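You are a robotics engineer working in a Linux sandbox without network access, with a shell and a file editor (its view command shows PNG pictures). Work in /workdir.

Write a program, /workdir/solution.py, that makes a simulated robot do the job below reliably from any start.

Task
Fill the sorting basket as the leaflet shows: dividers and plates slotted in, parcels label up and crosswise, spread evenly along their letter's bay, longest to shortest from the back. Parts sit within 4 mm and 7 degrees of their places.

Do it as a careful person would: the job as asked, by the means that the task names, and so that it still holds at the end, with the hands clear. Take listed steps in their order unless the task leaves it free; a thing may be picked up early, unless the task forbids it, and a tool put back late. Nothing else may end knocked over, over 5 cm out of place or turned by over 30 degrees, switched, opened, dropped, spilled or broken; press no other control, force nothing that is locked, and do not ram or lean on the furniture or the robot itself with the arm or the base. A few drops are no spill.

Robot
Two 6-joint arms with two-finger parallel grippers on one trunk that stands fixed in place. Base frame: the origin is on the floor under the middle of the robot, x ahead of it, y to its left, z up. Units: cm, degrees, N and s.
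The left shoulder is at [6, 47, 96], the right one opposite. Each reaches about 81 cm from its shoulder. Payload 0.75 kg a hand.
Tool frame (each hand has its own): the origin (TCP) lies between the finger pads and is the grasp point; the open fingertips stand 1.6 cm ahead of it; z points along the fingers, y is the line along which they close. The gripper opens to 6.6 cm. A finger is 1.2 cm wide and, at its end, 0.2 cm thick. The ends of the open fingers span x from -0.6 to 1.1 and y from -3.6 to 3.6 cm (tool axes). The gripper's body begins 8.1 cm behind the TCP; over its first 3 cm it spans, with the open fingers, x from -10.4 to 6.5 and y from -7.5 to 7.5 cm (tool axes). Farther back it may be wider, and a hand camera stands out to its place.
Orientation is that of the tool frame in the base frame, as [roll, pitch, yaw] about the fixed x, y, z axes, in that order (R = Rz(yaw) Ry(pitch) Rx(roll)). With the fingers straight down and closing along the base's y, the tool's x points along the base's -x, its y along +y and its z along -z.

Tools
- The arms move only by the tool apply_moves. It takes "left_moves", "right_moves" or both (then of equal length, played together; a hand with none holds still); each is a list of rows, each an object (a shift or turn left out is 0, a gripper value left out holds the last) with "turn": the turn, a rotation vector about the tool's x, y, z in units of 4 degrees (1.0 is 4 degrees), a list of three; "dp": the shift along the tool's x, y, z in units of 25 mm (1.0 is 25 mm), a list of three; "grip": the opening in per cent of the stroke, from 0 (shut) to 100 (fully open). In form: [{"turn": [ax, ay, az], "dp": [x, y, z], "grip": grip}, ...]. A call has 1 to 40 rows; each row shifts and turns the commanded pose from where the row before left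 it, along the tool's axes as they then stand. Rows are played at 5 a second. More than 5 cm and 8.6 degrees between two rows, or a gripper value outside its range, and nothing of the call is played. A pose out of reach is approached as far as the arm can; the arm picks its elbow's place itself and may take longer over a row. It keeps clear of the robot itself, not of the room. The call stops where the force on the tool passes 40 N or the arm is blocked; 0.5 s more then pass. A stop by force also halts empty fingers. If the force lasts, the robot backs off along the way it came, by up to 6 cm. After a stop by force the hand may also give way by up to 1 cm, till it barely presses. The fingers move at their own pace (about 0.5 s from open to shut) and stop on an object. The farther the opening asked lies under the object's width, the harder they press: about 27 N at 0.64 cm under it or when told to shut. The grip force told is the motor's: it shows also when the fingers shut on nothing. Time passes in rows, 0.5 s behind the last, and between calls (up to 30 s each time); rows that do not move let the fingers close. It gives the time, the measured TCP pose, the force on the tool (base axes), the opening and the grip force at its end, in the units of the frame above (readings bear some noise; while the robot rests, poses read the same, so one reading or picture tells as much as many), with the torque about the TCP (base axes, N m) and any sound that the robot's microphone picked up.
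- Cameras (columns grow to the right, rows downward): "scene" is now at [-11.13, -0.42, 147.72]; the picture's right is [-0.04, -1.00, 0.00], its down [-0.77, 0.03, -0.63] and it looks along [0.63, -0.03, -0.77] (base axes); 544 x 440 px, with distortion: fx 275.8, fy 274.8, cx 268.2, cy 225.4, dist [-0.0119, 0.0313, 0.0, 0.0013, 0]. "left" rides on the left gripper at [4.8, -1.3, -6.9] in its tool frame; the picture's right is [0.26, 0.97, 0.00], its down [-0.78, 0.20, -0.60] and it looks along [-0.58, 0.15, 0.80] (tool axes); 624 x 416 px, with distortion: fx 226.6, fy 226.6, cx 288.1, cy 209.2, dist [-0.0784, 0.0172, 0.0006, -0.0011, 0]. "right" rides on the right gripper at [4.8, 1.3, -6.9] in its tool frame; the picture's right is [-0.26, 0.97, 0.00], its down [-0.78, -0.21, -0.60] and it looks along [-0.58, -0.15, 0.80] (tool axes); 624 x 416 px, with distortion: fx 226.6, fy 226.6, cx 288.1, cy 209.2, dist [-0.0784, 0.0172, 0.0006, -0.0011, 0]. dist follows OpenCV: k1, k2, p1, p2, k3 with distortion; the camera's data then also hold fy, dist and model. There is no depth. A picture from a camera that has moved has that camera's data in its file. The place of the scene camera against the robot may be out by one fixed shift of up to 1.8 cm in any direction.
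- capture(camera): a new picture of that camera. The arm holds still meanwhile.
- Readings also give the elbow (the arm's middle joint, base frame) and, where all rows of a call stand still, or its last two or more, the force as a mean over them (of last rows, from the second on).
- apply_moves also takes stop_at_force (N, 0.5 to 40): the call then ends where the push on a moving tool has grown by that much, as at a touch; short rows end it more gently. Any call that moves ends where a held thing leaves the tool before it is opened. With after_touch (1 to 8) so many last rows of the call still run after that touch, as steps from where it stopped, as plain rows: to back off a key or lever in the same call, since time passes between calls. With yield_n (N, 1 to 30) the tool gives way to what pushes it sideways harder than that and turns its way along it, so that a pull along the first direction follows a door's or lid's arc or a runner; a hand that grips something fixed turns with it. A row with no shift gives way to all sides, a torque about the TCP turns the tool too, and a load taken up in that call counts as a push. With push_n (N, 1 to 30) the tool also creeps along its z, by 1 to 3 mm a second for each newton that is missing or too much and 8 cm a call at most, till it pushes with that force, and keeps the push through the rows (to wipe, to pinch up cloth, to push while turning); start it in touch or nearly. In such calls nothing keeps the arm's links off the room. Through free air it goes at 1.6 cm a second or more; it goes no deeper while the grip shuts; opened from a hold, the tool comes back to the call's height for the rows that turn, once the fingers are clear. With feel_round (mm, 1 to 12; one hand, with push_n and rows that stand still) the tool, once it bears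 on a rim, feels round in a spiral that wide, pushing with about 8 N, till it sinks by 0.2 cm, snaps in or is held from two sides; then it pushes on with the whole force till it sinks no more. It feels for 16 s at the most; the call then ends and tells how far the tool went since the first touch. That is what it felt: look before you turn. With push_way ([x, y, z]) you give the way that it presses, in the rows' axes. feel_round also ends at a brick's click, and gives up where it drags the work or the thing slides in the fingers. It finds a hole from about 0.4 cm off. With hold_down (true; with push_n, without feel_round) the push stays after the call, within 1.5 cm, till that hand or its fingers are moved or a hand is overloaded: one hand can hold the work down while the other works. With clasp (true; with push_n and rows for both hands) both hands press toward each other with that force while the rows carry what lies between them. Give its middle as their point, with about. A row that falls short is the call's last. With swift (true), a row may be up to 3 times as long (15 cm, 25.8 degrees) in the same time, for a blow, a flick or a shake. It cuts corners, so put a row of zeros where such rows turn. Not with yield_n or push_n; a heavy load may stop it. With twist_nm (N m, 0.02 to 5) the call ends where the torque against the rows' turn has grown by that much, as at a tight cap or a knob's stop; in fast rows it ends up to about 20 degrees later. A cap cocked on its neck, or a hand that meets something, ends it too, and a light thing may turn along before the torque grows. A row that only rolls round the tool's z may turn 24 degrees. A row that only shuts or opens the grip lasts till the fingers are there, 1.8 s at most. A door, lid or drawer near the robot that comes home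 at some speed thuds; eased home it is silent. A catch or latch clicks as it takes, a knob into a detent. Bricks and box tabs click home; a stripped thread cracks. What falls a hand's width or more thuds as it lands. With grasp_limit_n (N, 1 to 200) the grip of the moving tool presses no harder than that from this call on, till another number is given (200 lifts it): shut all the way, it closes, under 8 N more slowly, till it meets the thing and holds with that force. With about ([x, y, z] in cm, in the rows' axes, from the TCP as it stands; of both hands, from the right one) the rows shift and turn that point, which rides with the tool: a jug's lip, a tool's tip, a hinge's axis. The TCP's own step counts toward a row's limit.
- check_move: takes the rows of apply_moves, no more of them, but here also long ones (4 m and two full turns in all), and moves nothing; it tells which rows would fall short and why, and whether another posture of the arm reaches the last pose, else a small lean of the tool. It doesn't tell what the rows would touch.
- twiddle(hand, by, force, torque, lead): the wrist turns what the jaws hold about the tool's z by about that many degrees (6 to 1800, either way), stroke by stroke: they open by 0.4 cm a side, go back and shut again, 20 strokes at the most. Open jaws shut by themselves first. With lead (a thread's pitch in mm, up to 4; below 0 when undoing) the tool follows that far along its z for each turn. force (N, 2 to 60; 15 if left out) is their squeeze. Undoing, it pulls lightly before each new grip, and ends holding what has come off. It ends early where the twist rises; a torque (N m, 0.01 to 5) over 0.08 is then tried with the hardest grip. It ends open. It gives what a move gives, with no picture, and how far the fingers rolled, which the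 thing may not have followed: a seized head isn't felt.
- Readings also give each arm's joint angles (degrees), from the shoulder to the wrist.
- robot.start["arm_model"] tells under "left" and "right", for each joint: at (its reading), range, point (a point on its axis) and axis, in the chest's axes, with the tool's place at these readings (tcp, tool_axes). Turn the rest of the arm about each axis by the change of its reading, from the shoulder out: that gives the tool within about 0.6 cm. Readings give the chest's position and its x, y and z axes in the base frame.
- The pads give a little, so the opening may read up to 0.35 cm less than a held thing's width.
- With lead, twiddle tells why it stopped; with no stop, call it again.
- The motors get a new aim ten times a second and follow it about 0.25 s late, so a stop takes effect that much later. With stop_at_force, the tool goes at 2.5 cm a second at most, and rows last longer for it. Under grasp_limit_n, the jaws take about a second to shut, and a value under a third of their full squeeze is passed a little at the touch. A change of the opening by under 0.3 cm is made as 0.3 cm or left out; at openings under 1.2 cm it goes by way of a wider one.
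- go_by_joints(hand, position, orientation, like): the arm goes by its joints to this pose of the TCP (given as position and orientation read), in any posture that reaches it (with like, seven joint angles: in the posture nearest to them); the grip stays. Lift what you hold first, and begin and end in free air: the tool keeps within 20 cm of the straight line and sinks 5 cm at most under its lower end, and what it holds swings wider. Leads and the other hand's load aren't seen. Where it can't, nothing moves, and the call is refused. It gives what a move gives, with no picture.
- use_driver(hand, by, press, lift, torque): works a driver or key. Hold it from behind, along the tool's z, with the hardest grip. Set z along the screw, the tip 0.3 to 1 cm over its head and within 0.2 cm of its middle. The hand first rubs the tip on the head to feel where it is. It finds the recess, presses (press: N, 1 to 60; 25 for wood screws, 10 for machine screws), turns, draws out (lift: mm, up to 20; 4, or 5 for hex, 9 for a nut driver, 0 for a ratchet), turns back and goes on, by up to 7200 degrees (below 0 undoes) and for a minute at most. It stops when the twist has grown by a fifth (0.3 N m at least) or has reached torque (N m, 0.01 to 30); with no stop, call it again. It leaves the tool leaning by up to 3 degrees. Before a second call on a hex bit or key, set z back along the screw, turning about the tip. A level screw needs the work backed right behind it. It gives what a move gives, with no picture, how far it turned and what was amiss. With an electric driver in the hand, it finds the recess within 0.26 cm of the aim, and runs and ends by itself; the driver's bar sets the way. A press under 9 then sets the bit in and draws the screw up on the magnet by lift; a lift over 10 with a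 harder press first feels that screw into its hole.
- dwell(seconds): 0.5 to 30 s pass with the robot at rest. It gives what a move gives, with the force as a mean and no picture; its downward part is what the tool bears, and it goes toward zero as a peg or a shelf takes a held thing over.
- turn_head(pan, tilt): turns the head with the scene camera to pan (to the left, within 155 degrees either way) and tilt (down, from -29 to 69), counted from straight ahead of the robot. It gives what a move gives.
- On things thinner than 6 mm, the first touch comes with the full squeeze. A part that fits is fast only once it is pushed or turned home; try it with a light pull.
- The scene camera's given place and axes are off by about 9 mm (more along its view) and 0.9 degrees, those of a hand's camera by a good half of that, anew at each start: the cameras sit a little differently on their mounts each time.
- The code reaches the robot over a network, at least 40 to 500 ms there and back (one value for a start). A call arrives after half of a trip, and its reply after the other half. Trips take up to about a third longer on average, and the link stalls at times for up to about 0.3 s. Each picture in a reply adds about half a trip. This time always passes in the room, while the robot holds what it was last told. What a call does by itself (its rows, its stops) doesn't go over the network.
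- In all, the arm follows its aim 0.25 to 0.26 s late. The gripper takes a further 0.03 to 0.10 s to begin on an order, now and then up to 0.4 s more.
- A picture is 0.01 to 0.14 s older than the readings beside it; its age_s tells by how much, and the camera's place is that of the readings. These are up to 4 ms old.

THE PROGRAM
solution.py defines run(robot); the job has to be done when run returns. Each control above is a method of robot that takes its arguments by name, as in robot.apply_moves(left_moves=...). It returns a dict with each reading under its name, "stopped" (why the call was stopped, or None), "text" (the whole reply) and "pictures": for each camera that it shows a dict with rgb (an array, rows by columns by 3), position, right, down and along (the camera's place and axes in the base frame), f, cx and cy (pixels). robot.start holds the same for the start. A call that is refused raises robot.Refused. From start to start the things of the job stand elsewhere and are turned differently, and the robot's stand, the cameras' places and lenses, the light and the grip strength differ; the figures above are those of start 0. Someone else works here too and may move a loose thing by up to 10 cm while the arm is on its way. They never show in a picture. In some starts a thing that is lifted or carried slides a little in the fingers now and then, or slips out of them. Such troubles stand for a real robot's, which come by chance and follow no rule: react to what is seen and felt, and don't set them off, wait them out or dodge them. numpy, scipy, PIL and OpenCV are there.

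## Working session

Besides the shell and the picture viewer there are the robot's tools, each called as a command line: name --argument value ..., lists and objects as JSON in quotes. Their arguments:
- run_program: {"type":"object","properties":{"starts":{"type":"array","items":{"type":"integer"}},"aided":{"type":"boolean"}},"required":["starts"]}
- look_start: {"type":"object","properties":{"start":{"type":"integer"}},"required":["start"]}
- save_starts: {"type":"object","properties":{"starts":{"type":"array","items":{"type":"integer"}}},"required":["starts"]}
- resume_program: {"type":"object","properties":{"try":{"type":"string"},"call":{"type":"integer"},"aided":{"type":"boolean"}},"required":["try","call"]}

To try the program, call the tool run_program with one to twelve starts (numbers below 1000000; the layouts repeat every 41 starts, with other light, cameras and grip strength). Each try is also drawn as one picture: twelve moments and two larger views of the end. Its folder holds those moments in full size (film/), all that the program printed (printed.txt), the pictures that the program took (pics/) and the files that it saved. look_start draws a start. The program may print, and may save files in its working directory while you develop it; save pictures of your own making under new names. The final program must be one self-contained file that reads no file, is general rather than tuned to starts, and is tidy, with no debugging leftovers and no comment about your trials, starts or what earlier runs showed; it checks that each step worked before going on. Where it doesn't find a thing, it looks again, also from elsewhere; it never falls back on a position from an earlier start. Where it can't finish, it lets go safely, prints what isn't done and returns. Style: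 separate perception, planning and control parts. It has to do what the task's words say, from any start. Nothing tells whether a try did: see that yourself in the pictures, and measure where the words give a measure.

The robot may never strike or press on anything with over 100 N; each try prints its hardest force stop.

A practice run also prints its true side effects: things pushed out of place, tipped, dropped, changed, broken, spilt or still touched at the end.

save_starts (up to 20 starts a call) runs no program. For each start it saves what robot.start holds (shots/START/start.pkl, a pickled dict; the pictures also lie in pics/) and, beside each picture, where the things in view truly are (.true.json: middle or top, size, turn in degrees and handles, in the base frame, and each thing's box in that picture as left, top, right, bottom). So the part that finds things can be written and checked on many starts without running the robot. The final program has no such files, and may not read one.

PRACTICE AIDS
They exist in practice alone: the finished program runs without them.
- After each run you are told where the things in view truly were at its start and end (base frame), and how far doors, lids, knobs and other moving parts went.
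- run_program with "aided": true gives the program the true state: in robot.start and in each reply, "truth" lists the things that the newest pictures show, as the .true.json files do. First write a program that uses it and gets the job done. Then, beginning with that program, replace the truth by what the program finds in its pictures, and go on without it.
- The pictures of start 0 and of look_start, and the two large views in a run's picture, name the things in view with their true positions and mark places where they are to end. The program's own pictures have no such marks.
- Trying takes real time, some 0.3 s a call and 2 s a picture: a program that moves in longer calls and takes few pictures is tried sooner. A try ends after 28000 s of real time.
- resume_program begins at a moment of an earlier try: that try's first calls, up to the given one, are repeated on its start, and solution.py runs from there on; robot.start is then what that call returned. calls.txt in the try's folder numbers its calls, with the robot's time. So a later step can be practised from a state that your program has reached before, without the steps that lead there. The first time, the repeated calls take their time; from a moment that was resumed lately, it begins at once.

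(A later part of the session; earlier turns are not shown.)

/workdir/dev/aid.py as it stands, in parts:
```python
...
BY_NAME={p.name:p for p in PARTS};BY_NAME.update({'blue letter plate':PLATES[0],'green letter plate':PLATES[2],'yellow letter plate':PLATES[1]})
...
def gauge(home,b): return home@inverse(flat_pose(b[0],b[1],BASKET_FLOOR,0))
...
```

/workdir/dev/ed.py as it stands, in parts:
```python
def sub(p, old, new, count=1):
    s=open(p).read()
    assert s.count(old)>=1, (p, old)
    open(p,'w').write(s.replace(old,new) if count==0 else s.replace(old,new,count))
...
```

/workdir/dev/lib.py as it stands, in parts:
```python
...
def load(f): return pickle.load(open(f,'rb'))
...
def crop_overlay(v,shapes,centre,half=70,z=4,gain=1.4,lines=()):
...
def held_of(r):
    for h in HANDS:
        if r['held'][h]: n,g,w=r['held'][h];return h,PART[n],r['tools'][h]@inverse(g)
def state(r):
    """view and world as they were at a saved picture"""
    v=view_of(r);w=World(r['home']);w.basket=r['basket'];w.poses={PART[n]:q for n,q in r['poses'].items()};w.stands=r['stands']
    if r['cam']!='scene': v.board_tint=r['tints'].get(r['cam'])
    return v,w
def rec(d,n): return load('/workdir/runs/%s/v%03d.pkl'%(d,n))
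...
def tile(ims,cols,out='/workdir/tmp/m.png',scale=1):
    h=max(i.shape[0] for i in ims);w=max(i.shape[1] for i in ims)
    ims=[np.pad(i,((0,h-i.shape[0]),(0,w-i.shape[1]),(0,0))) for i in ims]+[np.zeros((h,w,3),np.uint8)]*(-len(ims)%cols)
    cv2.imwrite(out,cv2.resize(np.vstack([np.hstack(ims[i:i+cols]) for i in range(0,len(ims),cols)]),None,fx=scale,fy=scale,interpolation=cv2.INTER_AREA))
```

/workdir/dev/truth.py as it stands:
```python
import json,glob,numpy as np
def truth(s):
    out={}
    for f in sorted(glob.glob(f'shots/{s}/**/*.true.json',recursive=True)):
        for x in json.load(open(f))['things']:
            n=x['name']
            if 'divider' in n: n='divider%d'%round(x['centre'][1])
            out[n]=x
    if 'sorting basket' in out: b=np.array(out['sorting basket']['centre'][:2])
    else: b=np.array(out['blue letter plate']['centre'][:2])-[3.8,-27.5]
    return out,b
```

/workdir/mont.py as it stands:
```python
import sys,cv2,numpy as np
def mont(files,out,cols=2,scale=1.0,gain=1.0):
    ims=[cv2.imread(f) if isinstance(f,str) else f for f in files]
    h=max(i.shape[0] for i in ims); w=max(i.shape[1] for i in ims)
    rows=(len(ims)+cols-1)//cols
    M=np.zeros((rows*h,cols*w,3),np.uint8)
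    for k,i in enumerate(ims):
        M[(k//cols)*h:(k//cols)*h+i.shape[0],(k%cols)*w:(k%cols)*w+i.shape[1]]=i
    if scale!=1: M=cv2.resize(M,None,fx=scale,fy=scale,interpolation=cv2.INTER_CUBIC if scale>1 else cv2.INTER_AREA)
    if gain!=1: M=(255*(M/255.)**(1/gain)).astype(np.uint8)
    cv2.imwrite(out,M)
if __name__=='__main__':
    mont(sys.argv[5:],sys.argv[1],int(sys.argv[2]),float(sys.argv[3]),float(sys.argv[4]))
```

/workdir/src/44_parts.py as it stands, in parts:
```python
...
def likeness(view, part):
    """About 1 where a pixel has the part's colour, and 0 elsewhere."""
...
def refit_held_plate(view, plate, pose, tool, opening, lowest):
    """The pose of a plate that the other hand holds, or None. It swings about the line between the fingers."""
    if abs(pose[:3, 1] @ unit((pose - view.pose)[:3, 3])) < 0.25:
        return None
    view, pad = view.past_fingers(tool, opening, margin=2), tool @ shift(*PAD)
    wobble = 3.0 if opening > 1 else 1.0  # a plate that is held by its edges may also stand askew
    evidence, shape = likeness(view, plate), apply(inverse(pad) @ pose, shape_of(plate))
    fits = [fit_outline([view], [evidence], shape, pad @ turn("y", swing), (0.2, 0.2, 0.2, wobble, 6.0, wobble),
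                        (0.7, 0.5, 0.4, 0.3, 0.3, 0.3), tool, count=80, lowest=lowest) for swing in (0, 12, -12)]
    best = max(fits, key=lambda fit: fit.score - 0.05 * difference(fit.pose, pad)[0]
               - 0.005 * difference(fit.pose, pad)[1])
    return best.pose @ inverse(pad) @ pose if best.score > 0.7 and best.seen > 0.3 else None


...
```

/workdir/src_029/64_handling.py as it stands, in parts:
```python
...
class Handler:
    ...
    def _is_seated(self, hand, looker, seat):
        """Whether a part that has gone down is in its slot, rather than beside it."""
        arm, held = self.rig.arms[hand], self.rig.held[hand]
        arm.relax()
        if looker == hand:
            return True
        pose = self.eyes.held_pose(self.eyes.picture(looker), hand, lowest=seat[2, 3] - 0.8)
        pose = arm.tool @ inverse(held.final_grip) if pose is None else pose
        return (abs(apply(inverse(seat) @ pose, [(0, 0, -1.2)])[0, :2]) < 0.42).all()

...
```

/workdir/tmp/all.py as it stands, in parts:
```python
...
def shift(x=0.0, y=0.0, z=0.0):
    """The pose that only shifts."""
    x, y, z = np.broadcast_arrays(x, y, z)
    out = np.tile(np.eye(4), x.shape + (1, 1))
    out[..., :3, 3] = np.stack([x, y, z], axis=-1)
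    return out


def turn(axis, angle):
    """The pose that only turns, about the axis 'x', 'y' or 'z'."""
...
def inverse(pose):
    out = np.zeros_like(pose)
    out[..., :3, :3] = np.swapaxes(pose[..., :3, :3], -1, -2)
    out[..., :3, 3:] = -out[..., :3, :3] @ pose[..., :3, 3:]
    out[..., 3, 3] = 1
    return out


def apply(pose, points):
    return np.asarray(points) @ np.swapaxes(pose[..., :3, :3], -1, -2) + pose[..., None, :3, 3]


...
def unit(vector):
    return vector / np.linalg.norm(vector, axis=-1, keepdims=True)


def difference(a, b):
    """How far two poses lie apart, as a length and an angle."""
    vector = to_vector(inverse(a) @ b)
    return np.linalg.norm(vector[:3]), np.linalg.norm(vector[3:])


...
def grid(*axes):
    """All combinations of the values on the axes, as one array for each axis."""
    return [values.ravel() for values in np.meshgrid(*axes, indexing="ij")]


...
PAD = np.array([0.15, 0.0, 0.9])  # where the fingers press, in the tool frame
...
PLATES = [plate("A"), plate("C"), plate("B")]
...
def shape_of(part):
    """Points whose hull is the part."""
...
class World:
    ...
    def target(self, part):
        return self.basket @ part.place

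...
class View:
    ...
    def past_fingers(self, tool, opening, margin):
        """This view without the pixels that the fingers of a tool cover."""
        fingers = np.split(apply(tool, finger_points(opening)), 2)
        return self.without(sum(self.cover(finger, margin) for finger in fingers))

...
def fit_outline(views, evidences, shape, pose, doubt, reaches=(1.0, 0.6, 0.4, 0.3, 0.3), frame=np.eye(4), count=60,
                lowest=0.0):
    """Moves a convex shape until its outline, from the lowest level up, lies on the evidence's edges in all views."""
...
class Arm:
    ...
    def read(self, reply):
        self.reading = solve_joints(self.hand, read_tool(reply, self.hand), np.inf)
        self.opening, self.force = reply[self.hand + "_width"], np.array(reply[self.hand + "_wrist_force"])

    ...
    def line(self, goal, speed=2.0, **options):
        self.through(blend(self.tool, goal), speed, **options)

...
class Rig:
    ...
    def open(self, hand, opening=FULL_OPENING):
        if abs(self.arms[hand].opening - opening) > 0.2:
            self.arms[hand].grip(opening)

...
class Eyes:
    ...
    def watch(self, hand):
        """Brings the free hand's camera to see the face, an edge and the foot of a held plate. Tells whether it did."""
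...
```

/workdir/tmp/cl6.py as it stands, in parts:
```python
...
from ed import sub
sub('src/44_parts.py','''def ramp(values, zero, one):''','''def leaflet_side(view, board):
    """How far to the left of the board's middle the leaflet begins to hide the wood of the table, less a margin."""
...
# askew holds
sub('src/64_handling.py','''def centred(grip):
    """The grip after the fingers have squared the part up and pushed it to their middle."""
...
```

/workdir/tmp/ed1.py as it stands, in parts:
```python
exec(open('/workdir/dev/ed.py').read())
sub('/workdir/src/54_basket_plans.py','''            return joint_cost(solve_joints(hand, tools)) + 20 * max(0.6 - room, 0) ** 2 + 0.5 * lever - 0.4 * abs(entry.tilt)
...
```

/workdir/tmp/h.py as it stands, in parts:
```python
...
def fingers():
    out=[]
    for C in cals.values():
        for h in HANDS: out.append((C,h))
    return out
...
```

```bash
cd /workdir && cat > tmp/h1.py <<'EOF'
exec(open('/workdir/dev/lib.py').read())
# all watch views of plates, with truth
import os
out=[]
for d in sorted(glob.glob('runs/02[3-9]_*')):
    b0=None
    for f in sorted(glob.glob(d+'/v*.pkl')):
        r=load(f)
        if b0 is None and r.get('truth'):
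            for t in r['truth']:
                if t['name']=='sorting basket': b0=t['centre'][:2]
        if r['tag'].startswith('offer plate') and r['cam']!='scene' and held_of(r) and held_of(r)[0]!=r['cam']:
            h,p,pose=held_of(r)
            t=[t for t in r.get('truth') or [] if BY_NAME.get(t['name']) is p]
            if t: out.append((d[5:],int(f[-7:-4]),apply(gauge(r['home'],b0),[t[0]['centre']])[0]))
pickle.dump(out,open('tmp/watch.pkl','wb'));print(len(out))
EOF
python3 tmp/h1.py
cat > tmp/h2.py <<'EOF'
exec(open('/workdir/dev/lib.py').read())
ims=[]
for n in (112,113,119,121,129,140):
    r=rec('029_start86',n);v,w=state(r);h,p,pose=held_of(r)
    tool,opening=r['tools'][h],r['opening'][h]
    view,pad=v.past_fingers(tool,opening,margin=2),tool@shift(*PAD)
    ev,shape=likeness(view,p),apply(inverse(pad)@pose,shape_of(p))
    fits=[fit_outline([view],[ev],shape,pad@turn('y',s),(0.2,0.2,0.2,3,6,3),(0.7,0.5,0.4,0.3,0.3,0.3),tool,count=80) for s in (0,12,-12)]
    print(n,'face %.2f'%abs(pose[:3,1]@unit((pose-v.pose)[:3,3])),[('%.2f %.2f'%(f.score,f.seen),(f.pose@inverse(pad)@pose-pose)[:3,3]) for f in fits])
    ims.append(crop_overlay(v,[(apply(pose,shape_of(p)),(0,255,255)),(apply(fits[0].pose,shape),(255,0,255))],pose[:3,3],half=50,z=4))
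tile(ims,3)
EOF
python3 tmp/h2.py
```

```text
316
112 face 0.38 [('0.53 0.51', array([-0.01,  0.09, -0.09])), ('0.33 0.49', array([-0.06,  0.05,  0.04])), ('0.49 0.50', array([ 0.04, -0.07, -0.02]))]
113 face 0.36 [('0.49 0.51', array([-0.01,  0.07, -0.07])), ('0.31 0.49', array([-0.07,  0.04,  0.04])), ('0.56 0.49', array([ 0.04, -0.05, -0.04]))]
119 face 0.38 [('0.50 0.53', array([-0.02,  0.07, -0.07])), ('0.35 0.53', array([-0.05,  0.07,  0.01])), ('0.57 0.50', array([ 0.03, -0.07, -0.03]))]
121 face 0.42 [('0.83 0.38', array([ 0.05,  0.04, -0.03])), ('0.70 0.35', array([0.07, 0.06, 0.04])), ('0.81 0.38', array([ 0.02,  0.  , -0.08]))]
129 face 0.34 [('0.60 0.51', array([ 0.01,  0.08, -0.07])), ('0.50 0.50', array([0.03, 0.09, 0.01])), ('0.49 0.51', array([ 0.03, -0.04, -0.04]))]
140 face 0.33 [('0.64 0.53', array([ 0.03,  0.11, -0.07])), ('0.60 0.53', array([0.04, 0.11, 0.02])), ('0.41 0.53', array([ 0.06, -0.05, -0.01]))]
```

View /workdir/tmp/m.png

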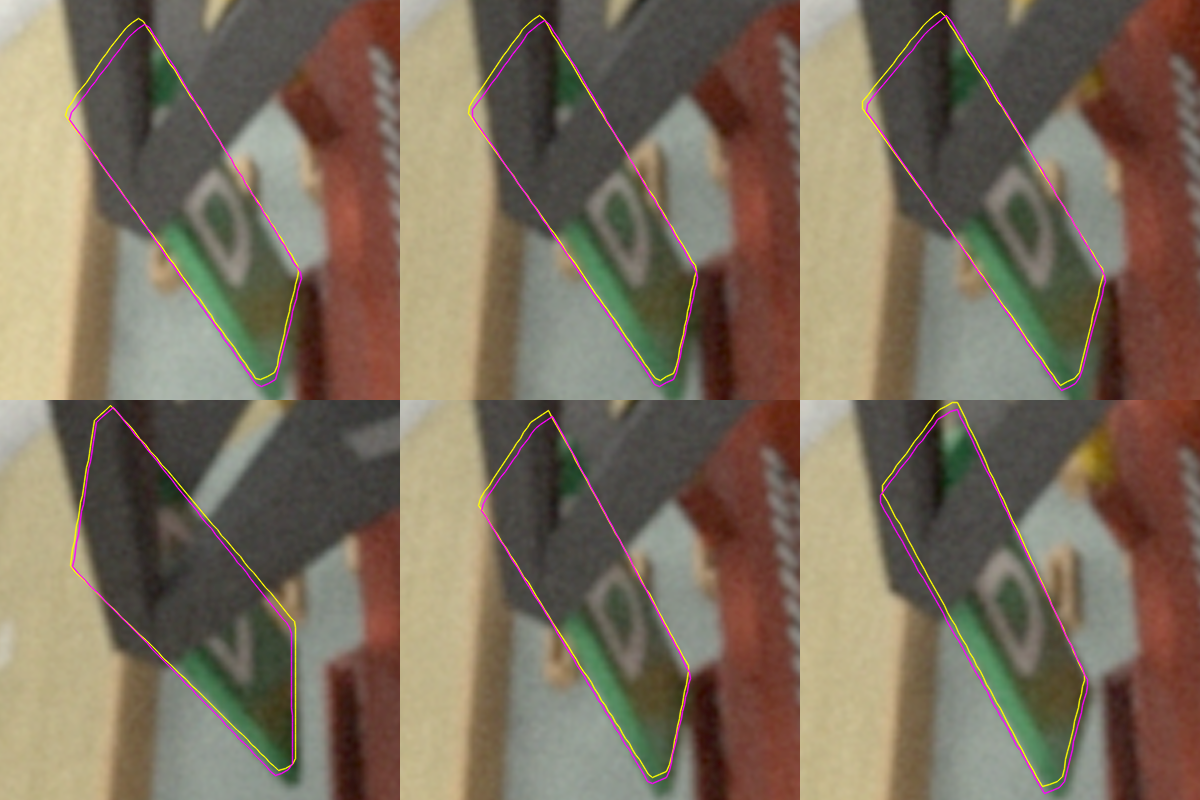

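```bash
cd /workdir && cat > tmp/h3.py <<'EOF'
exec(open('/workdir/dev/lib.py').read())
W=load('tmp/watch.pkl');res=[]
for d,n,tc in W:
    r=rec(d,n);v,w=state(r);h,p,pose=held_of(r)
    tool,opening=r['tools'][h],r['opening'][h]
    if abs(pose[:3,1]@unit((pose-v.pose)[:3,3]))<.25: continue
    view,pad=v.past_fingers(tool,opening,margin=2),tool@shift(*PAD)
    wob=3. if opening>1 else 1.
    ev,shape=likeness(view,p),apply(inverse(pad)@pose,shape_of(p))
    F={}
    for sunk in (0,.5,1.0):
        for s in (0,12,-12):
            f=fit_outline([view],[ev],shape,shift(z=-sunk)@pad@turn('y',s),(0.2,0.2,0.2,wob,6,wob),(0.7,0.5,0.4,0.3,0.3,0.3),tool,count=80)
            F[sunk,s]=(f.score,f.seen,*difference(f.pose,pad),(f.pose@inverse(pad)@pose)[:3,3])
    res.append((d,n,p.letter,opening,pose[:3,3],tc,F))
pickle.dump(res,open('tmp/watch_res.pkl','wb'))
EOF
time python3 tmp/h3.py
cat > tmp/h4.py <<'EOF'
import pickle,numpy as np
np.set_printoptions(precision=2,suppress=True,linewidth=200)
R=pickle.load(open('tmp/watch_res.pkl','rb'))
def choose(F,keys,pen):
    k=max(keys,key=lambda k:F[k][0]-pen*F[k][2]-.005*F[k][3]);f=F[k]
    return k,(f[4] if f[0]>.7 and f[1]>.3 else None),f
old=[k for k in R[0][6] if k[0]==0]
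for pen in (.05,.1,.15,.2):
    E=[]
    for d,n,L,o,pose,tc,F in R:
        k0,a,f0=choose(F,old,.05);k1,b,f1=choose(F,list(F),pen)
        ea=tc-(pose if a is None else a);eb=tc-(pose if b is None else b);E.append((np.linalg.norm(ea),np.linalg.norm(eb),a is None,b is None))
        if pen==.1 and np.linalg.norm(ea-eb)>.15: print(d,n,L,'%.1f'%o,'old',a is not None,ea,'%.2f'%f0[0],'new',k1,eb,'%.2f %.2f'%f1[:2])
    E=np.array(E);print(pen,len(E),E.mean(0),(E[:,:2]>.35).sum(0))
EOF
python3 tmp/h4.py | cut -c1-170 | tail -70
```

```text
0.05 281 [0.2  0.18 0.49 0.45] [37 21]
024_start1 51 A 0.3 old True [-0.14  0.04 -0.04] 0.89 new (0.5, 0) [-0.28  0.11  0.12] 0.94 0.75
024_start13 67 B 0.3 old True [ 0.22  0.07 -0.35] 0.80 new (0.5, 0) [ 0.09 -0.   -0.14] 0.93 0.71
024_start13 68 B 0.3 old True [ 0.28  0.16 -0.24] 0.93 new (0.5, 0) [ 0.14  0.08 -0.07] 0.96 0.72
024_start3 62 C 0.3 old False [ 0.25  0.06 -0.46] 0.70 new (0.5, 0) [ 0.1  -0.05  0.05] 0.89 0.74
024_start3 63 C 0.3 old True [ 0.27 -0.21 -0.32] 0.81 new (0.5, 0) [ 0.18 -0.11  0.04] 0.90 0.66
024_start3 80 B 3.9 old True [ 0.03  0.02 -0.1 ] 0.93 new (0.5, -12) [-0.08  0.16  0.17] 0.98 0.60
025_start5 53 A 0.3 old True [-0.09 -0.1   0.  ] 0.93 new (0.5, 0) [-0.23 -0.18  0.16] 0.96 0.70
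027_start22 80 C 3.9 old True [-0.09  0.15 -0.09] 0.79 new (0.5, 0) [-0.08  0.25  0.14] 0.85 0.44
027_start27 66 C 0.3 old True [ 0.11 -0.2  -0.25] 0.82 new (0.5, 0) [-0.03 -0.03  0.16] 0.95 0.66
029_start86 93 A 0.3 old True [ 0.13 -0.07 -0.05] 0.93 new (0.5, 0) [-0.01 -0.14  0.09] 0.96 0.71
029_start86 113 B 3.9 old False [ 0.07  0.07 -0.58] 0.56 new (0.5, 0) [-0.02 -0.   -0.03] 0.73 0.56
029_start86 114 B 3.9 old False [ 0.1   0.19 -0.49] 0.59 new (0.5, 0) [-0.02  0.14  0.03] 0.78 0.56
029_start86 115 B 3.9 old False [ 0.03  0.11 -0.55] 0.57 new (0.5, 0) [-0.05  0.08 -0.02] 0.77 0.56
029_start86 116 B 3.9 old False [ 0.04  0.09 -0.44] 0.57 new (0.5, 0) [-0.06  0.09  0.05] 0.78 0.56
029_start86 117 B 3.9 old False [ 0.02  0.11 -0.6 ] 0.59 new (0.5, 0) [-0.05  0.07 -0.07] 0.78 0.56
029_start86 118 B 3.9 old False [ 0.03  0.16 -0.6 ] 0.63 new (0.5, 0) [-0.03  0.11 -0.05] 0.77 0.57
029_start86 119 B 3.9 old False [ 0.04  0.14 -0.6 ] 0.57 new (0.5, 0) [-0.06  0.09 -0.06] 0.76 0.57
029_start86 121 B 3.9 old True [-0.01 -0.05 -0.58] 0.83 new (0.5, 0) [-0.1   0.02 -0.16] 0.92 0.40
029_start86 129 B 3.9 old False [ 0.05  0.08 -0.58] 0.60 new (0.5, 0) [-0.07  0.07 -0.1 ] 0.70 0.56
029_start86 130 B 3.9 old False [ 0.08 -0.   -0.45] 0.62 new (0.5, 0) [-0.08  0.    0.  ] 0.71 0.55
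029_start86 132 B 3.9 old False [ 0.12 -0.03 -0.49] 0.57 new (0.5, 0) [-0.01 -0.04 -0.01] 0.71 0.56
0.1 281 [0.2  0.18 0.49 0.45] [37 22]
0.15 281 [0.2  0.18 0.49 0.45] [37 23]
0.2 281 [0.2  0.18 0.49 0.45] [37 24]
real	0m24.972s
user	0m23.637s
sys	0m0.370s
```

```bash
cd /workdir && for d in runs/02[4-9]_*; do echo -n "$d "; awk '/^plate/{f=1} /^thick/{f=0} f&&/offer/{ if ($3=="unseen") u++; else s++ } END{print s+0, "seen", u+0, "unseen"}' $d/log.txt; done | awk '{printf "%s:%s/%s ", substr($1,6),$2,$4} END{print ""}'
cat >> tmp/h4.py <<'EOF'
import collections
c=collections.Counter()
for d,n,L,o,pose,tc,F in R:
    k0,a,f0=choose(F,old,.05)
    if a is None: c[d[:3],L,o>1,'seated' if tc[2]<90.3 else 'above']+=1
print(c)
print([(d,n,'%.2f %.2f'%choose(F,list(F),.05)[2][:2]) for d,n,L,o,pose,tc,F in R if choose(F,list(F),.05)[1] is None and tc[2]>90.3][:80])
EOF
python3 tmp/h4.py | tail -2
```

```text
024_start1:4/0 024_start13:6/2 024_start16:6/1 024_start21:3/1 024_start3:3/2 024_start5:0/0 024_start8:0/0 024_start9:3/2 025_start1:3/0 025_start11:3/1 025_start14:3/2 025_start21:3/1 025_start5:3/1 025_start8:3/1 026_start17:0/0 026_start23:0/0 026_start27:0/0 026_start29:0/0 026_start34:0/0 026_start6:0/0 027_start17:5/1 027_start22:6/1 027_start27:4/0 027_start34:4/2 027_start35:3/0 027_start6:5/1 028_start41:3/1 028_start45:4/1 028_start48:4/1 028_start51:5/2 028_start63:3/1 028_start70:3/1 029_start113:4/2 029_start72:3/2 029_start79:3/1 029_start82:3/1 029_start86:12/24 029_start92:3/1 
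Counter({('029', 'B', True, 'above'): 22, ('029', 'B', True, 'seated'): 7, ('024', 'A', False, 'seated'): 6, ('024', 'C', False, 'seated'): 6, ('025', 'A', False, 'seated'): 6, ('025', 'C', False, 'seated'): 6, ('027', 'C', False, 'seated'): 6, ('028', 'C', True, 'seated'): 6, ('029', 'A', False, 'seated'): 6, ('025', 'B', False, 'seated'): 5, ('027', 'A', False, 'seated'): 5, ('028', 'A', False, 'seated'): 5, ('028', 'B', True, 'seated'): 5, ('023', 'A', False, 'seated'): 4, ('023', 'B', True, 'seated'): 4, ('024', 'B', False, 'seated'): 4, ('027', 'B', False, 'seated'): 4, ('029', 'C', True, 'seated'): 4, ('023', 'C', True, 'seated'): 2, ('023', 'B', True, 'above'): 2, ('023', 'C', False, 'seated'): 2, ('024', 'B', True, 'seated'): 2, ('027', 'C', True, 'seated'): 2, ('027', 'B', True, 'seated'): 2, ('029', 'C', False, 'seated'): 2, ('029', 'B', False, 'seated'): 2, ('023', 'B', False, 'seated'): 1, ('023', 'A', True, 'seated'): 1, ('024', 'C', False, 'above'): 1, ('025', 'B', True, 'seated'): 1, ('027', 'A', True, 'seated'): 1, ('028', 'A', True, 'seated'): 1, ('028', 'A', False, 'above'): 1, ('028', 'B', True, 'above'): 1, ('029', 'A', True, 'above'): 1, ('029', 'A', True, 'seated'): 1})
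[('023_start10', 97, '0.67 0.31'), ('023_start10', 98, '0.69 0.31'), ('028_start45', 95, '0.46 0.60'), ('028_start51', 102, '0.94 0.29'), ('029_start86', 82, '0.31 0.39'), ('029_start86', 112, '0.69 0.56'), ('029_start86', 124, '0.62 0.56'), ('029_start86', 125, '0.67 0.57'), ('029_start86', 131, '0.64 0.56'), ('029_start86', 133, '0.67 0.56'), ('029_start86', 134, '0.67 0.57'), ('029_start86', 135, '0.68 0.56'), ('029_start86', 138, '0.70 0.56'), ('029_start86', 139, '0.65 0.56'), ('029_start86', 140, '0.68 0.56'), ('029_start86', 141, '0.62 0.57'), ('029_start86', 170, '0.60 0.78')]
```

```bash
cd /workdir && cat >> tmp/h4.py <<'EOF'
print('---')
for d,n,L,o,pose,tc,F in R:
    k,_,f=choose(F,list(F),.1)
    if tc[2]>90.3 and not (f[0]>.7 and f[1]>.3) and f[0]>.5: print(d,n,L,k,'%.2f %.2f'%f[:2],'prior',tc-pose,'fit',tc-f[4])
A=np.array([(np.linalg.norm(tc-pose),)+tuple(np.linalg.norm((tc-(pose if (x:=choose(F,ks,pen)[1]) is None else x))[:2]) for ks,pen in ((old,.05),(list(F),.05),(list(F),.1),(list(F),.2),(list(F),.3))) for d,n,L,o,pose,tc,F in R if tc[2]>90.3 and d!='029_start86'])
print(len(A),A.mean(0).round(3),np.percentile(A,90,axis=0).round(2))
EOF
python3 tmp/h4.py | sed -n '/---/,$p'; grep -n "SLOT_DEPTH =" src/*.py; cat src/60_arm.py
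```

```text
---
023_start10 97 B (0, -12) 0.67 0.31 prior [ 0.01 -0.18 -0.04] fit [-0.06 -0.07 -0.11]
023_start10 98 B (0, -12) 0.69 0.31 prior [ 0.06 -0.17  0.05] fit [ 0.   -0.05 -0.01]
028_start51 102 B (0, 0) 0.94 0.29 prior [ 0.2  -0.04 -0.02] fit [ 0.1  -0.04 -0.06]
029_start86 112 B (0.5, 0) 0.69 0.56 prior [ 0.04  0.05 -0.62] fit [-0.04  0.01 -0.1 ]
029_start86 124 B (0.5, 0) 0.62 0.56 prior [ 0.01  0.08 -0.58] fit [-0.1   0.06 -0.1 ]
029_start86 125 B (0.5, -12) 0.67 0.57 prior [ 0.08  0.01 -0.61] fit [ 0.    0.03 -0.07]
029_start86 131 B (0.5, 0) 0.64 0.56 prior [ 0.07  0.04 -0.55] fit [-0.01  0.05 -0.07]
029_start86 133 B (0.5, 0) 0.65 0.56 prior [ 0.13  0.07 -0.58] fit [ 0.02  0.08 -0.1 ]
029_start86 134 B (0.5, 0) 0.65 0.56 prior [ 0.    0.04 -0.52] fit [-0.09  0.06 -0.04]
029_start86 135 B (0.5, 0) 0.68 0.56 prior [ 0.09  0.03 -0.52] fit [ 0.    0.04 -0.04]
029_start86 138 B (0.5, 12) 0.70 0.56 prior [ 0.05  0.03 -0.37] fit [-0.1  -0.04  0.05]
029_start86 139 B (0.5, 0) 0.65 0.56 prior [ 0.11  0.05 -0.39] fit [0.01 0.02 0.07]
029_start86 140 B (0.5, 12) 0.68 0.56 prior [ 0.03  0.08 -0.23] fit [-0.14  0.06  0.14]
029_start86 141 B (0.5, 0) 0.62 0.57 prior [ 0.09  0.15 -0.41] fit [-0.02  0.11  0.06]
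029_start86 170 B (0, 0) 0.58 0.76 prior [ 0.07 -0.13  0.05] fit [-0.03 -0.11  0.11]
137 [0.22 0.12 0.12 0.12 0.11 0.11] [0.36 0.23 0.21 0.21 0.21 0.21]
src/30_kit.py:16:SLOT_DEPTH = {"parcel": 0.0, "plate": POCKET_TOP - POCKET_FLOOR, "divider": RIB_TOP}
# ======================================================================================================================
# Control: one arm
# ======================================================================================================================

class Slack:
    """Learns how far each joint rests from its command: it sags under weight and trails by its friction."""

    # For each joint: a constant part, a part for each kg cm of weight, the trail, and the trail for each kg cm.
    TYPICAL = np.array([(0, 0, 0.12, 0), (0, 0.0095, 0.1, 0.006), (0, 0.009, 0.4, 0), (0, 0.04, 0.2, 0),
                        (0, 0.03, 0.2, 0), (0, 0, 0.2, 0)])
    SPREAD = np.array([(0.05, 0, 0.1, 0), (0.2, 0.002, 0.2, 0.002), (0.2, 0.004, 0.2, 0.002), (0.1, 0.02, 0.1, 0.01),
                       (0.15, 0.02, 0.1, 0.01), (0.05, 0, 0.1, 0)])
    SCATTER = np.array([0.13, 0.2, 0.3, 0.2, 0.22, 0.22])

    def __init__(self, hand):
        self.hand = hand
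        self.weights, self.doubt = self.TYPICAL.copy(), None
        self.distrust()

    def distrust(self):
        """Makes it as quick to learn as at first."""
        self.doubt = np.array([np.diag(row ** 2) for row in self.SPREAD])

    def _terms(self, joints, direction):
        moment = gravity_moments(self.hand, joints)
        return np.stack([np.ones_like(moment), moment, -direction + 0 * moment, -direction * abs(moment)], axis=-1)

    def predict(self, joints, direction=0.0):
        """Reading minus command, for joints that move in these directions; 0 stands for a joint that stays."""
        return (self._terms(joints, direction) * self.weights).sum(axis=-1)

    def learn(self, joints, direction, seen):
        scatter = self.SCATTER.copy()
        scatter[1:3] *= max(72 / (joints[2] - 11), 1.0)  # shoulder and elbow land less surely in a stretched arm
        for joint, terms in enumerate(self._terms(joints, direction)):
            if direction[joint]:
                self.doubt[joint, 0, 0] += 0.02 ** 2
                spread = self.doubt[joint] @ terms
                gain = spread / (terms @ spread + scatter[joint] ** 2)
                self.weights[joint] += gain * np.clip(seen[joint] - terms @ self.weights[joint], -0.8, 0.8)
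                self.doubt[joint] -= np.outer(gain, spread)


def play(robot, commands, **options):
    """Plays joint commands as rows, given for one arm or for both."""
    rows = {arm.hand + "_moves": arm.rows(mine) for arm, mine in commands.items()}
    count = max(map(len, rows.values()))
    rows = {name: mine + [{"dp": [0, 0, 0]}] * (count - len(mine)) for name, mine in rows.items()}
    for first in range(0, count, 40):
        reply = robot.apply_moves(**{name: mine[first:first + 40] for name, mine in rows.items()}, **options)
        for arm, mine in commands.items():
            arm.read(reply)
            arm.command = arm.at_ease if reply["stopped"] else mine[-1]
        if reply["stopped"]:
            raise Trouble(f"a move was stopped: {reply['stopped']}")


class Arm:
    """Moves one arm to true tool poses, making up for its errors, sag and friction."""

    def __init__(self, robot, hand, calibration):
        self.robot, self.hand, self.calibration = robot, hand, calibration
        self.slack = Slack(hand)
        self.reading = self.opening = self.force = None
        self.read(robot.start)
        self.command = self.at_ease

    def read(self, reply):
        self.reading = solve_joints(self.hand, read_tool(reply, self.hand), np.inf)
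        self.opening, self.force = reply[self.hand + "_width"], np.array(reply[self.hand + "_wrist_force"])

    @property
    def at_ease(self):
        """The command under which the arm stays where it is and presses on nothing."""
        return self.reading - self.slack.predict(self.reading)

    @property
    def model(self):
        return self.calibration.models[self.hand]

    @property
    def joints(self):
        return self.model.joints(self.reading)

    @property
    def tool(self):
        return self.model.tool(self.reading)

    def rows(self, commands):
        poses = tool_pose(self.hand, np.vstack([self.command, commands]))
        stops = [poses[0], *np.concatenate([blend(a, b, 4.9, 8.5) for a, b in zip(poses, poses[1:])])]
        steps = [to_vector(inverse(a) @ b) for a, b in zip(stops, stops[1:])]
        return [{"dp": (step[:3] / 2.5).tolist(), "turn": (step[3:] / 4).tolist()} for step in steps]

    def commands_under_load(self, motions):
        """Commands that take the tool along with these motions of the room, keeping the lead that a load needs."""
        path = solve_joints(self.hand, motions @ self.tool)
        if np.isnan(path).any():
            raise Trouble(f"the {self.hand} arm cannot reach there")
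        return self.command + self.model.reading(path) - self.reading

    def relax(self):
        play(self.robot, {self: [self.at_ease]})

    def follow(self, path, speed=4.0, free=True, **options):
        """Runs along a path of true joint angles at up to this many cm a row. In free air it learns its slack."""
        start = self.reading
        path = np.vstack([start, self.model.reading(np.atleast_2d(path))])
        reach = np.r_[0, np.cumsum(np.linalg.norm(np.diff(path, axis=0) * JOINT_LEVER, axis=1) + 1e-9)]
        easing = [speed / 2] if reach[-1] > speed else []
        steps = easing + [speed] * int(np.ceil(max(reach[-1] / speed - 1, 0))) + easing + [speed / 4]
        stations = np.cumsum(steps) / sum(steps) * reach[-1]
        aims = np.column_stack([np.interp(stations, reach, column) for column in path.T])
        direction, reached, directions = np.zeros(6), start, []
        for aim in aims:
            moves = (abs(aim - reached) > 0.1) | ((aim - reached) * direction > 0)
            direction, reached = np.where(moves, np.sign(aim - reached), direction), np.where(moves, aim, reached)
            directions.append(direction)
        play(self.robot, {self: aims - self.slack.predict(aims, np.array(directions))}, **options)
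        if free:
            lag = 1.3 if np.linalg.norm(self.force) > 10 else 3.0
            if not alike(*tool_pose(self.hand, np.array([self.reading, aims[-1]])), lag, 7):
                self.relax()
                raise Trouble(f"something is in the way of the {self.hand} arm")
            last_stretch = aims[-1] - np.vstack([start, aims])[-4:][0]
            self.slack.learn(self.reading, direction * (last_stretch * direction > 0.7), self.reading - self.command)

    def through(self, poses, speed=2.0, **options):
        """Moves the tool through those of the poses that it can reach."""
        path = solve_joints(self.hand, np.asarray(poses))
        path = path[~np.isnan(path).any(axis=1)]
        if not len(path):
            raise Trouble(f"the {self.hand} arm cannot reach there")
        self.follow(path, speed, **options)

    def line(self, goal, speed=2.0, **options):
        self.through(blend(self.tool, goal), speed, **options)

    def sinks(self, poses, lag):
        """Takes the tool slowly down through poses. Tells whether it ends less than the lag over the last of them."""
        self.through([*blend(self.tool, poses[0]), *poses[1:]], 0.75, free=False)
        return (self.tool - poses[-1])[2, 3] < lag

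    def draw_up(self, height):
        """Raises the tool in short steps, giving way sideways where it jams. Tells whether it got that high."""
        start, jams = self.tool, 0
        while (risen := (self.tool - start)[2, 3]) < height and jams < 3:
            self.line(shift(z=risen + 1.3) @ start, 0.9, free=False)
            if (self.tool - start)[2, 3] < risen + 0.4:
                start, jams = shift(*0.03 * self.force[:2].clip(-12, 12)) @ start, jams + 1
                self.relax()
        return jams < 3

    def settle(self, goal, tolerance, point=(0, 0, 0), tries=8, free=True):
        """Corrects the pose until a point of the tool is within the tolerances (x, y, z and the turns about them).

        Every command lands with some scatter, so only the joints that are worth it are moved.
        """
        def error(reading):
            tool = self.model.tool(reading)
            place = apply(goal, [point])[0] - apply(tool, [point])[0]
            return np.r_[place, to_vector(goal @ inverse(tool))[3:]] / tolerance

        choices = [np.array(choice, bool) for choice in itertools.product((0, 1), repeat=6)][1:]
        for _ in range(tries):
            wrong = error(self.reading)
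            if max(np.hypot(*wrong[:2]), *abs(wrong[2:])) < 1:
                return
            effect = np.column_stack([(wrong - error(self.reading + 0.1 * axis)) / 0.1 for axis in np.eye(6)])
            scatter = ((effect * Slack.SCATTER) ** 2).sum(axis=0)
            steps = np.zeros((len(choices), 6))
            for step, choice in zip(steps, choices):
                part = effect[:, choice]
                step[choice] = np.linalg.solve(part.T @ part + 0.1 * np.eye(choice.sum()), part.T @ wrong)
            step = steps[np.argmin(((steps @ effect.T - wrong) ** 2).sum(axis=1) + 0.5 * (steps != 0) @ scatter)]
            before, direction = self.reading, np.sign(step)
            play(self.robot, {self: [before + step - self.slack.predict(before, direction)]})
            if free:
                self.slack.learn(self.reading, direction, self.reading - self.command)

    def grip(self, opening, limit=200.0):
        """Opens or shuts the fingers, pressing with no more than the limit."""
        row = {"grip": float(np.clip(100 * opening / FULL_OPENING, 0, 100))}
        self.read(self.robot.apply_moves(**{self.hand + "_moves": [row]}, grasp_limit_n=limit))
```

```bash
cd /workdir && python3 - <<'EOF'
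exec(open('dev/ed.py').read())
sub('src/44_parts.py','''    """The pose of a plate that the other hand holds, or None. It swings about the line between the fingers."""
''','''    """The pose of a plate that the other hand holds, or None. It may have sunk, or swung about the fingers' line."""
''')
sub('src/44_parts.py','''    fits = [fit_outline([view], [evidence], shape, pad @ turn("y", swing), (0.2, 0.2, 0.2, wobble, 6.0, wobble),
                        (0.7, 0.5, 0.4, 0.3, 0.3, 0.3), tool, count=80, lowest=lowest) for swing in (0, 12, -12)]
    best = max(fits, key=lambda fit: fit.score - 0.05 * difference(fit.pose, pad)[0]
               - 0.005 * difference(fit.pose, pad)[1])
    return best.pose @ inverse(pad) @ pose if best.score > 0.7 and best.seen > 0.3 else None
''','''    sunk, swing = grid((0.0, 0.5, 1.0), (0, 12, -12))
    fits = [fit_outline([view], [evidence], shape, start, (0.2, 0.2, 0.2, wobble, 6.0, wobble),
                        (0.7, 0.5, 0.4, 0.3, 0.3, 0.3), tool, count=80, lowest=lowest)
            for start in shift(z=-sunk) @ pad @ turn("y", swing)]
    best = max(fits, key=lambda fit: fit.score - np.dot((0.15, 0.005), difference(fit.pose, pad)))
    return best.pose @ inverse(pad) @ pose if best.score > 0.58 and best.seen > 0.28 else None
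''')
EOF
cat > tmp/h5.py <<'EOF'
exec(open('/workdir/dev/lib.py').read())
W=load('tmp/watch.pkl');n_un=0;N=0
for d,n,tc in W:
    if tc[2]>90.3: continue
    r=rec(d,n);v,w=state(r);h,p,pose=held_of(r)
    seats=[w.target(q) for q in PLATES];seat=min(seats,key=lambda s:np.linalg.norm(s[:3,3]-tc))
    q=refit_held_plate(v,p,pose,r['tools'][h],r['opening'][h],seat[2,3]-.8);N+=1
    if q is None: n_un+=1;continue
    e=apply(inverse(seat)@q,[(0,0,-1.2)])[0,:2];t=(tc-seat[:3,3])
    if abs(e).max()>.3 or abs(t).max()>.35: print(d,n,p.letter,'fit',e,'true',t)
print(N,n_un)
EOF
python3 tmp/h5.py
```

```text
023_start26 60 C fit [0.44 0.11] true [ 0.04 -0.21  0.1 ]
025_start14 66 B fit [0.1  0.24] true [ 0.3  -0.12  0.4 ]
027_start35 58 A fit [-0.2  -0.02] true [0.09 0.13 0.4 ]
027_start35 70 C fit [0.42 0.16] true [ 0.17 -0.1   0.1 ]
109 36
```

```bash
cd /workdir && cat > tmp/h6.py <<'EOF'
exec(open('/workdir/dev/lib.py').read())
W=load('tmp/watch.pkl');rows=[]
for d,n,tc in W:
    if tc[2]>90.3: continue
    r=rec(d,n);v,w=state(r);h,p,pose=held_of(r)
    seats=[w.target(q) for q in PLATES];seat=min(seats,key=lambda s:np.linalg.norm(s[:3,3]-tc))
    tool,opening=r['tools'][h],r['opening'][h]
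    if abs(pose[:3,1]@unit((pose-v.pose)[:3,3]))<.25: continue
    view,pad=v.past_fingers(tool,opening,margin=2),tool@shift(*PAD);wob=3. if opening>1 else 1.
    ev,shape=likeness(view,p),apply(inverse(pad)@pose,shape_of(p));F={}
    for sunk in (0,.5,1.0):
        for s in (0,12,-12):
            f=fit_outline([view],[ev],shape,shift(z=-sunk)@pad@turn('y',s),(0.2,0.2,0.2,wob,6,wob),(0.7,0.5,0.4,0.3,0.3,0.3),tool,count=80,lowest=seat[2,3]-.8)
            F[sunk,s]=(f.score,f.seen,*difference(f.pose,pad),apply(inverse(seat)@f.pose@inverse(pad)@pose,[(0,0,-1.2)])[0,:2])
    k=max(F,key=lambda k:F[k][0]-.15*F[k][2]-.005*F[k][3]);k0=max([k for k in F if k[0]==0],key=lambda k:F[k][0]-.05*F[k][2]-.005*F[k][3])
    if abs(F[k][4]).max()>.27 or abs(F[k0][4]).max()>.27: print(d,n,p.letter,k,'%.2f %.2f'%F[k][:2],F[k][4],'| old',k0,'%.2f %.2f'%F[k0][:2],F[k0][4],'true',tc-seat[:3,3])
EOF
python3 tmp/h6.py
```

```text
023_start10 92 B (0.5, 0) 0.98 0.07 [0.19 0.63] | old (0, 0) 0.29 0.44 [0.19 0.63] true [ 0.65 -0.28  0.  ]
023_start26 60 C (0, -12) 0.95 0.30 [0.44 0.11] | old (0, -12) 0.95 0.30 [0.44 0.11] true [ 0.04 -0.21  0.1 ]
023_start26 65 B (0, 0) 1.00 0.08 [0.15 0.29] | old (0, 0) 1.00 0.08 [0.15 0.29] true [ 0.31 -0.06  0.1 ]
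023_start4 136 B (0, 0) 1.00 0.10 [-0.09  0.42] | old (0, 0) 1.00 0.10 [-0.09  0.42] true [0.32 0.14 0.4 ]
027_start35 70 C (0, -12) 0.97 0.33 [0.42 0.16] | old (0, -12) 0.97 0.33 [0.42 0.16] true [ 0.17 -0.1   0.1 ]
029_start79 73 C (1.0, 0) 0.93 0.06 [ 0.3  -0.29] | old (0, 12) 0.78 0.04 [0.32 0.22] true [-0.25 -0.31  0.1 ]
029_start82 79 B (0, 0) 0.93 0.06 [0.34 0.06] | old (0, 0) 0.93 0.06 [0.34 0.06] true [ 0.03 -0.12  0.1 ]
029_start86 87 A (0, 0) 0.95 0.08 [0.38 0.17] | old (0, 0) 0.95 0.08 [0.38 0.17] true [ 0.05 -0.08  0.1 ]
029_start86 100 C (0, -12) 0.94 0.09 [ 0.34 -0.33] | old (0, -12) 0.94 0.09 [ 0.34 -0.33] true [ 0.05 -0.24  0.1 ]
029_start86 120 B (0, 0) 0.87 0.02 [0.4  0.68] | old (0, 0) 0.87 0.02 [0.4  0.68] true [ 0.78 -0.44 -1.2 ]
029_start86 122 B (1.0, 0) 0.97 0.06 [0.14 0.66] | old (0, 0) 0.47 0.05 [0.14 0.65] true [ 0.77 -0.24 -1.  ]
029_start86 136 B (0, 0) 0.97 0.08 [0.01 0.71] | old (0, 0) 0.97 0.08 [0.01 0.71] true [ 0.72 -0.14 -0.5 ]
```

```bash
cd /workdir && python3 - <<'EOF'
exec(open('dev/ed.py').read())
sub('src/64_handling.py','[(0, 0, -1.2)])[0, :2]) < 0.42).all()','[(0, 0, -1.2)])[0, :2]) < (0.7, 0.42)).all()')
EOF
grep -n -B3 -A28 "EXC" runs/029_start82/log.txt | cut -c1-200 | head -70; grep -c "" runs/029_start92/log.txt; grep -n "DRAW_UP\|peck\|NOT SEATED\|EXC\|SHUT\|MISS" runs/029_start{92,82,72,113}/log.txt | cut -c1-200
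```

```text
170- pick left axis y pad [1.4 0.  0. ] lean 0 tip 0 at [51.39 28.05 77.4 ]
171-  v142 confirm moved 0.19 0 truth-est [ 0.23 -0.19  0.01] yaw 179 tilt 180 (est tilt 180)
172-  STOP 630 stopped in row 8 (left hand): the held thing left the tool; the commanded pose is now the measured one
173:  EXC Trouble('a move was stopped: stopped in row 8 (left hand): the held thing left the tool; the commanded pose is now the measured one')
174-  TROUBLE t=1257 real 1243 call 630 v143 NoneType: None
175-
176-  RELOCATE t=1260 real 1245 call 632 v143
177-  SEARCH square parcel [50.47 28.46 83.54] t=1269 real 1250 call 636 v145
178-  SEARCHED [  50.85   31.27   77.4  -118.3  -135.64   -0.03] truth-est [ 0.23 -0.02  0.  ] yaw 180 tilt 180 (est tilt 180) t=1284 real 1261 call 642 v148
179- pick left axis y pad [-2.1  0.   0. ] lean 0 tip 0 at [50.85 31.27 77.4 ]
180-  v148 confirm moved 0.06 1 truth-est [0.25 0.03 0.  ] yaw -180 tilt 180 (est tilt 180)
181- pass handover to right at [ 36.73   0.   107.  ]
182-  v149 grip unseen truth-est [ 0.33  0.03 -0.22] yaw 178 tilt 64 (est tilt 64)
183-  v150 offer moved 0.34 179 truth-est [ 0.08 -0.03  0.02] yaw 0 tilt 64 (est tilt 64)
184- pass handover to right at [ 43.73   0.   101.  ]
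185-  v151 grip unseen truth-est [ 0.08 -0.12  0.  ] yaw -0 tilt 90 (est tilt 90)
186-  v152 offer moved 0.13 0 truth-est [ 0.07 -0.22  0.08] yaw -0 tilt 90 (est tilt 90)
187- put right axis y pad [-0.73  0.   -0.07] lean 0 tip 0 at [ 43.49 -12.21  77.8 ]
188-  v153 grip moved 0.28 1 truth-est [ 0.08 -0.04  0.01] yaw 1 tilt 0 (est tilt 0)
189-  v154 grip moved 0.07 0 truth-est [ 0.08 -0.04  0.  ] yaw 1 tilt 1 (est tilt 1)
190-  v155 RESULT square parcel +0 [ 0.12 -0.06 -0.    0.44] truth-est [ 0.06 -0.01  0.  ] yaw 1 tilt 0 (est tilt 0)
191-stubby parcel t=1356 real 1325 call 674 v156
192- pick left axis y pad [-1.4  0.   0. ] lean 30 tip 0 at [71.78 38.86 77.2 ]
193-  v156 confirm moved 0.21 0 truth-est [ 0.06 -0.04 -0.  ] yaw 0 tilt 0 (est tilt 0)
194- pass handover to right at [ 36.79   0.   101.  ]
195-  v157 grip unseen truth-est [ 0.05  0.2  -0.15] yaw -0 tilt 1 (est tilt 0)
196-  v158 offer moved 0.71 0 truth-est [ 0.23 -0.22  0.3 ] yaw -0 tilt 1 (est tilt 0)
197- pass handover to right at [ 36.79   0.   101.  ]
198-  v159 grip unseen truth-est [ 0.3  -0.19  0.48] yaw -0 tilt 1 (est tilt 0)
199-  v160 offer moved 0.05 0 truth-est [ 0.27 -0.22  0.45] yaw -0 tilt 1 (est tilt 0)
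200- put right axis y pad [ 1.35  0.   -0.03] lean 41 tip 0 at [ 55.58 -38.5   77.2 ]
201-  v161 grip moved 0.41 0 truth-est [ 0.03  0.01 -0.05] yaw -0 tilt 1 (est tilt 1)
282
runs/029_start82/log.txt:173:  EXC Trouble('a move was stopped: stopped in row 8 (left hand): the held thing left the tool; the commanded pose is now the measured one')
runs/029_start72/log.txt:169:  EXC NoWay('no way to bring the stubby parcel to its place')
runs/029_start72/log.txt:171:  EXC NoWay('no way to bring the stubby parcel to its place')
runs/029_start72/log.txt:190:  EXC NoWay('no way to bring the stubby parcel to its place')
runs/029_start72/log.txt:192:  EXC NoWay('no way to bring the stubby parcel to its place')
runs/029_start72/log.txt:211:  EXC NoWay('no way to bring the stubby parcel to its place')
runs/029_start72/log.txt:213:  EXC NoWay('no way to bring the stubby parcel to its place')
runs/029_start113/log.txt:66:  peck failed [-0.09  0.12 -1.36 -0.06  0.54  0.17]
runs/029_start113/log.txt:181:  EXC NoWay('no way to bring the stubby parcel to its place')
runs/029_start113/log.txt:183:  EXC NoWay('no way to bring the stubby parcel to its place')
runs/029_start113/log.txt:202:  EXC NoWay('no way to bring the stubby parcel to its place')
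runs/029_start113/log.txt:204:  EXC NoWay('no way to bring the stubby parcel to its place')
runs/029_start113/log.txt:223:  EXC NoWay('no way to bring the stubby parcel to its place')
runs/029_start113/log.txt:225:  EXC NoWay('no way to bring the stubby parcel to its place')
```

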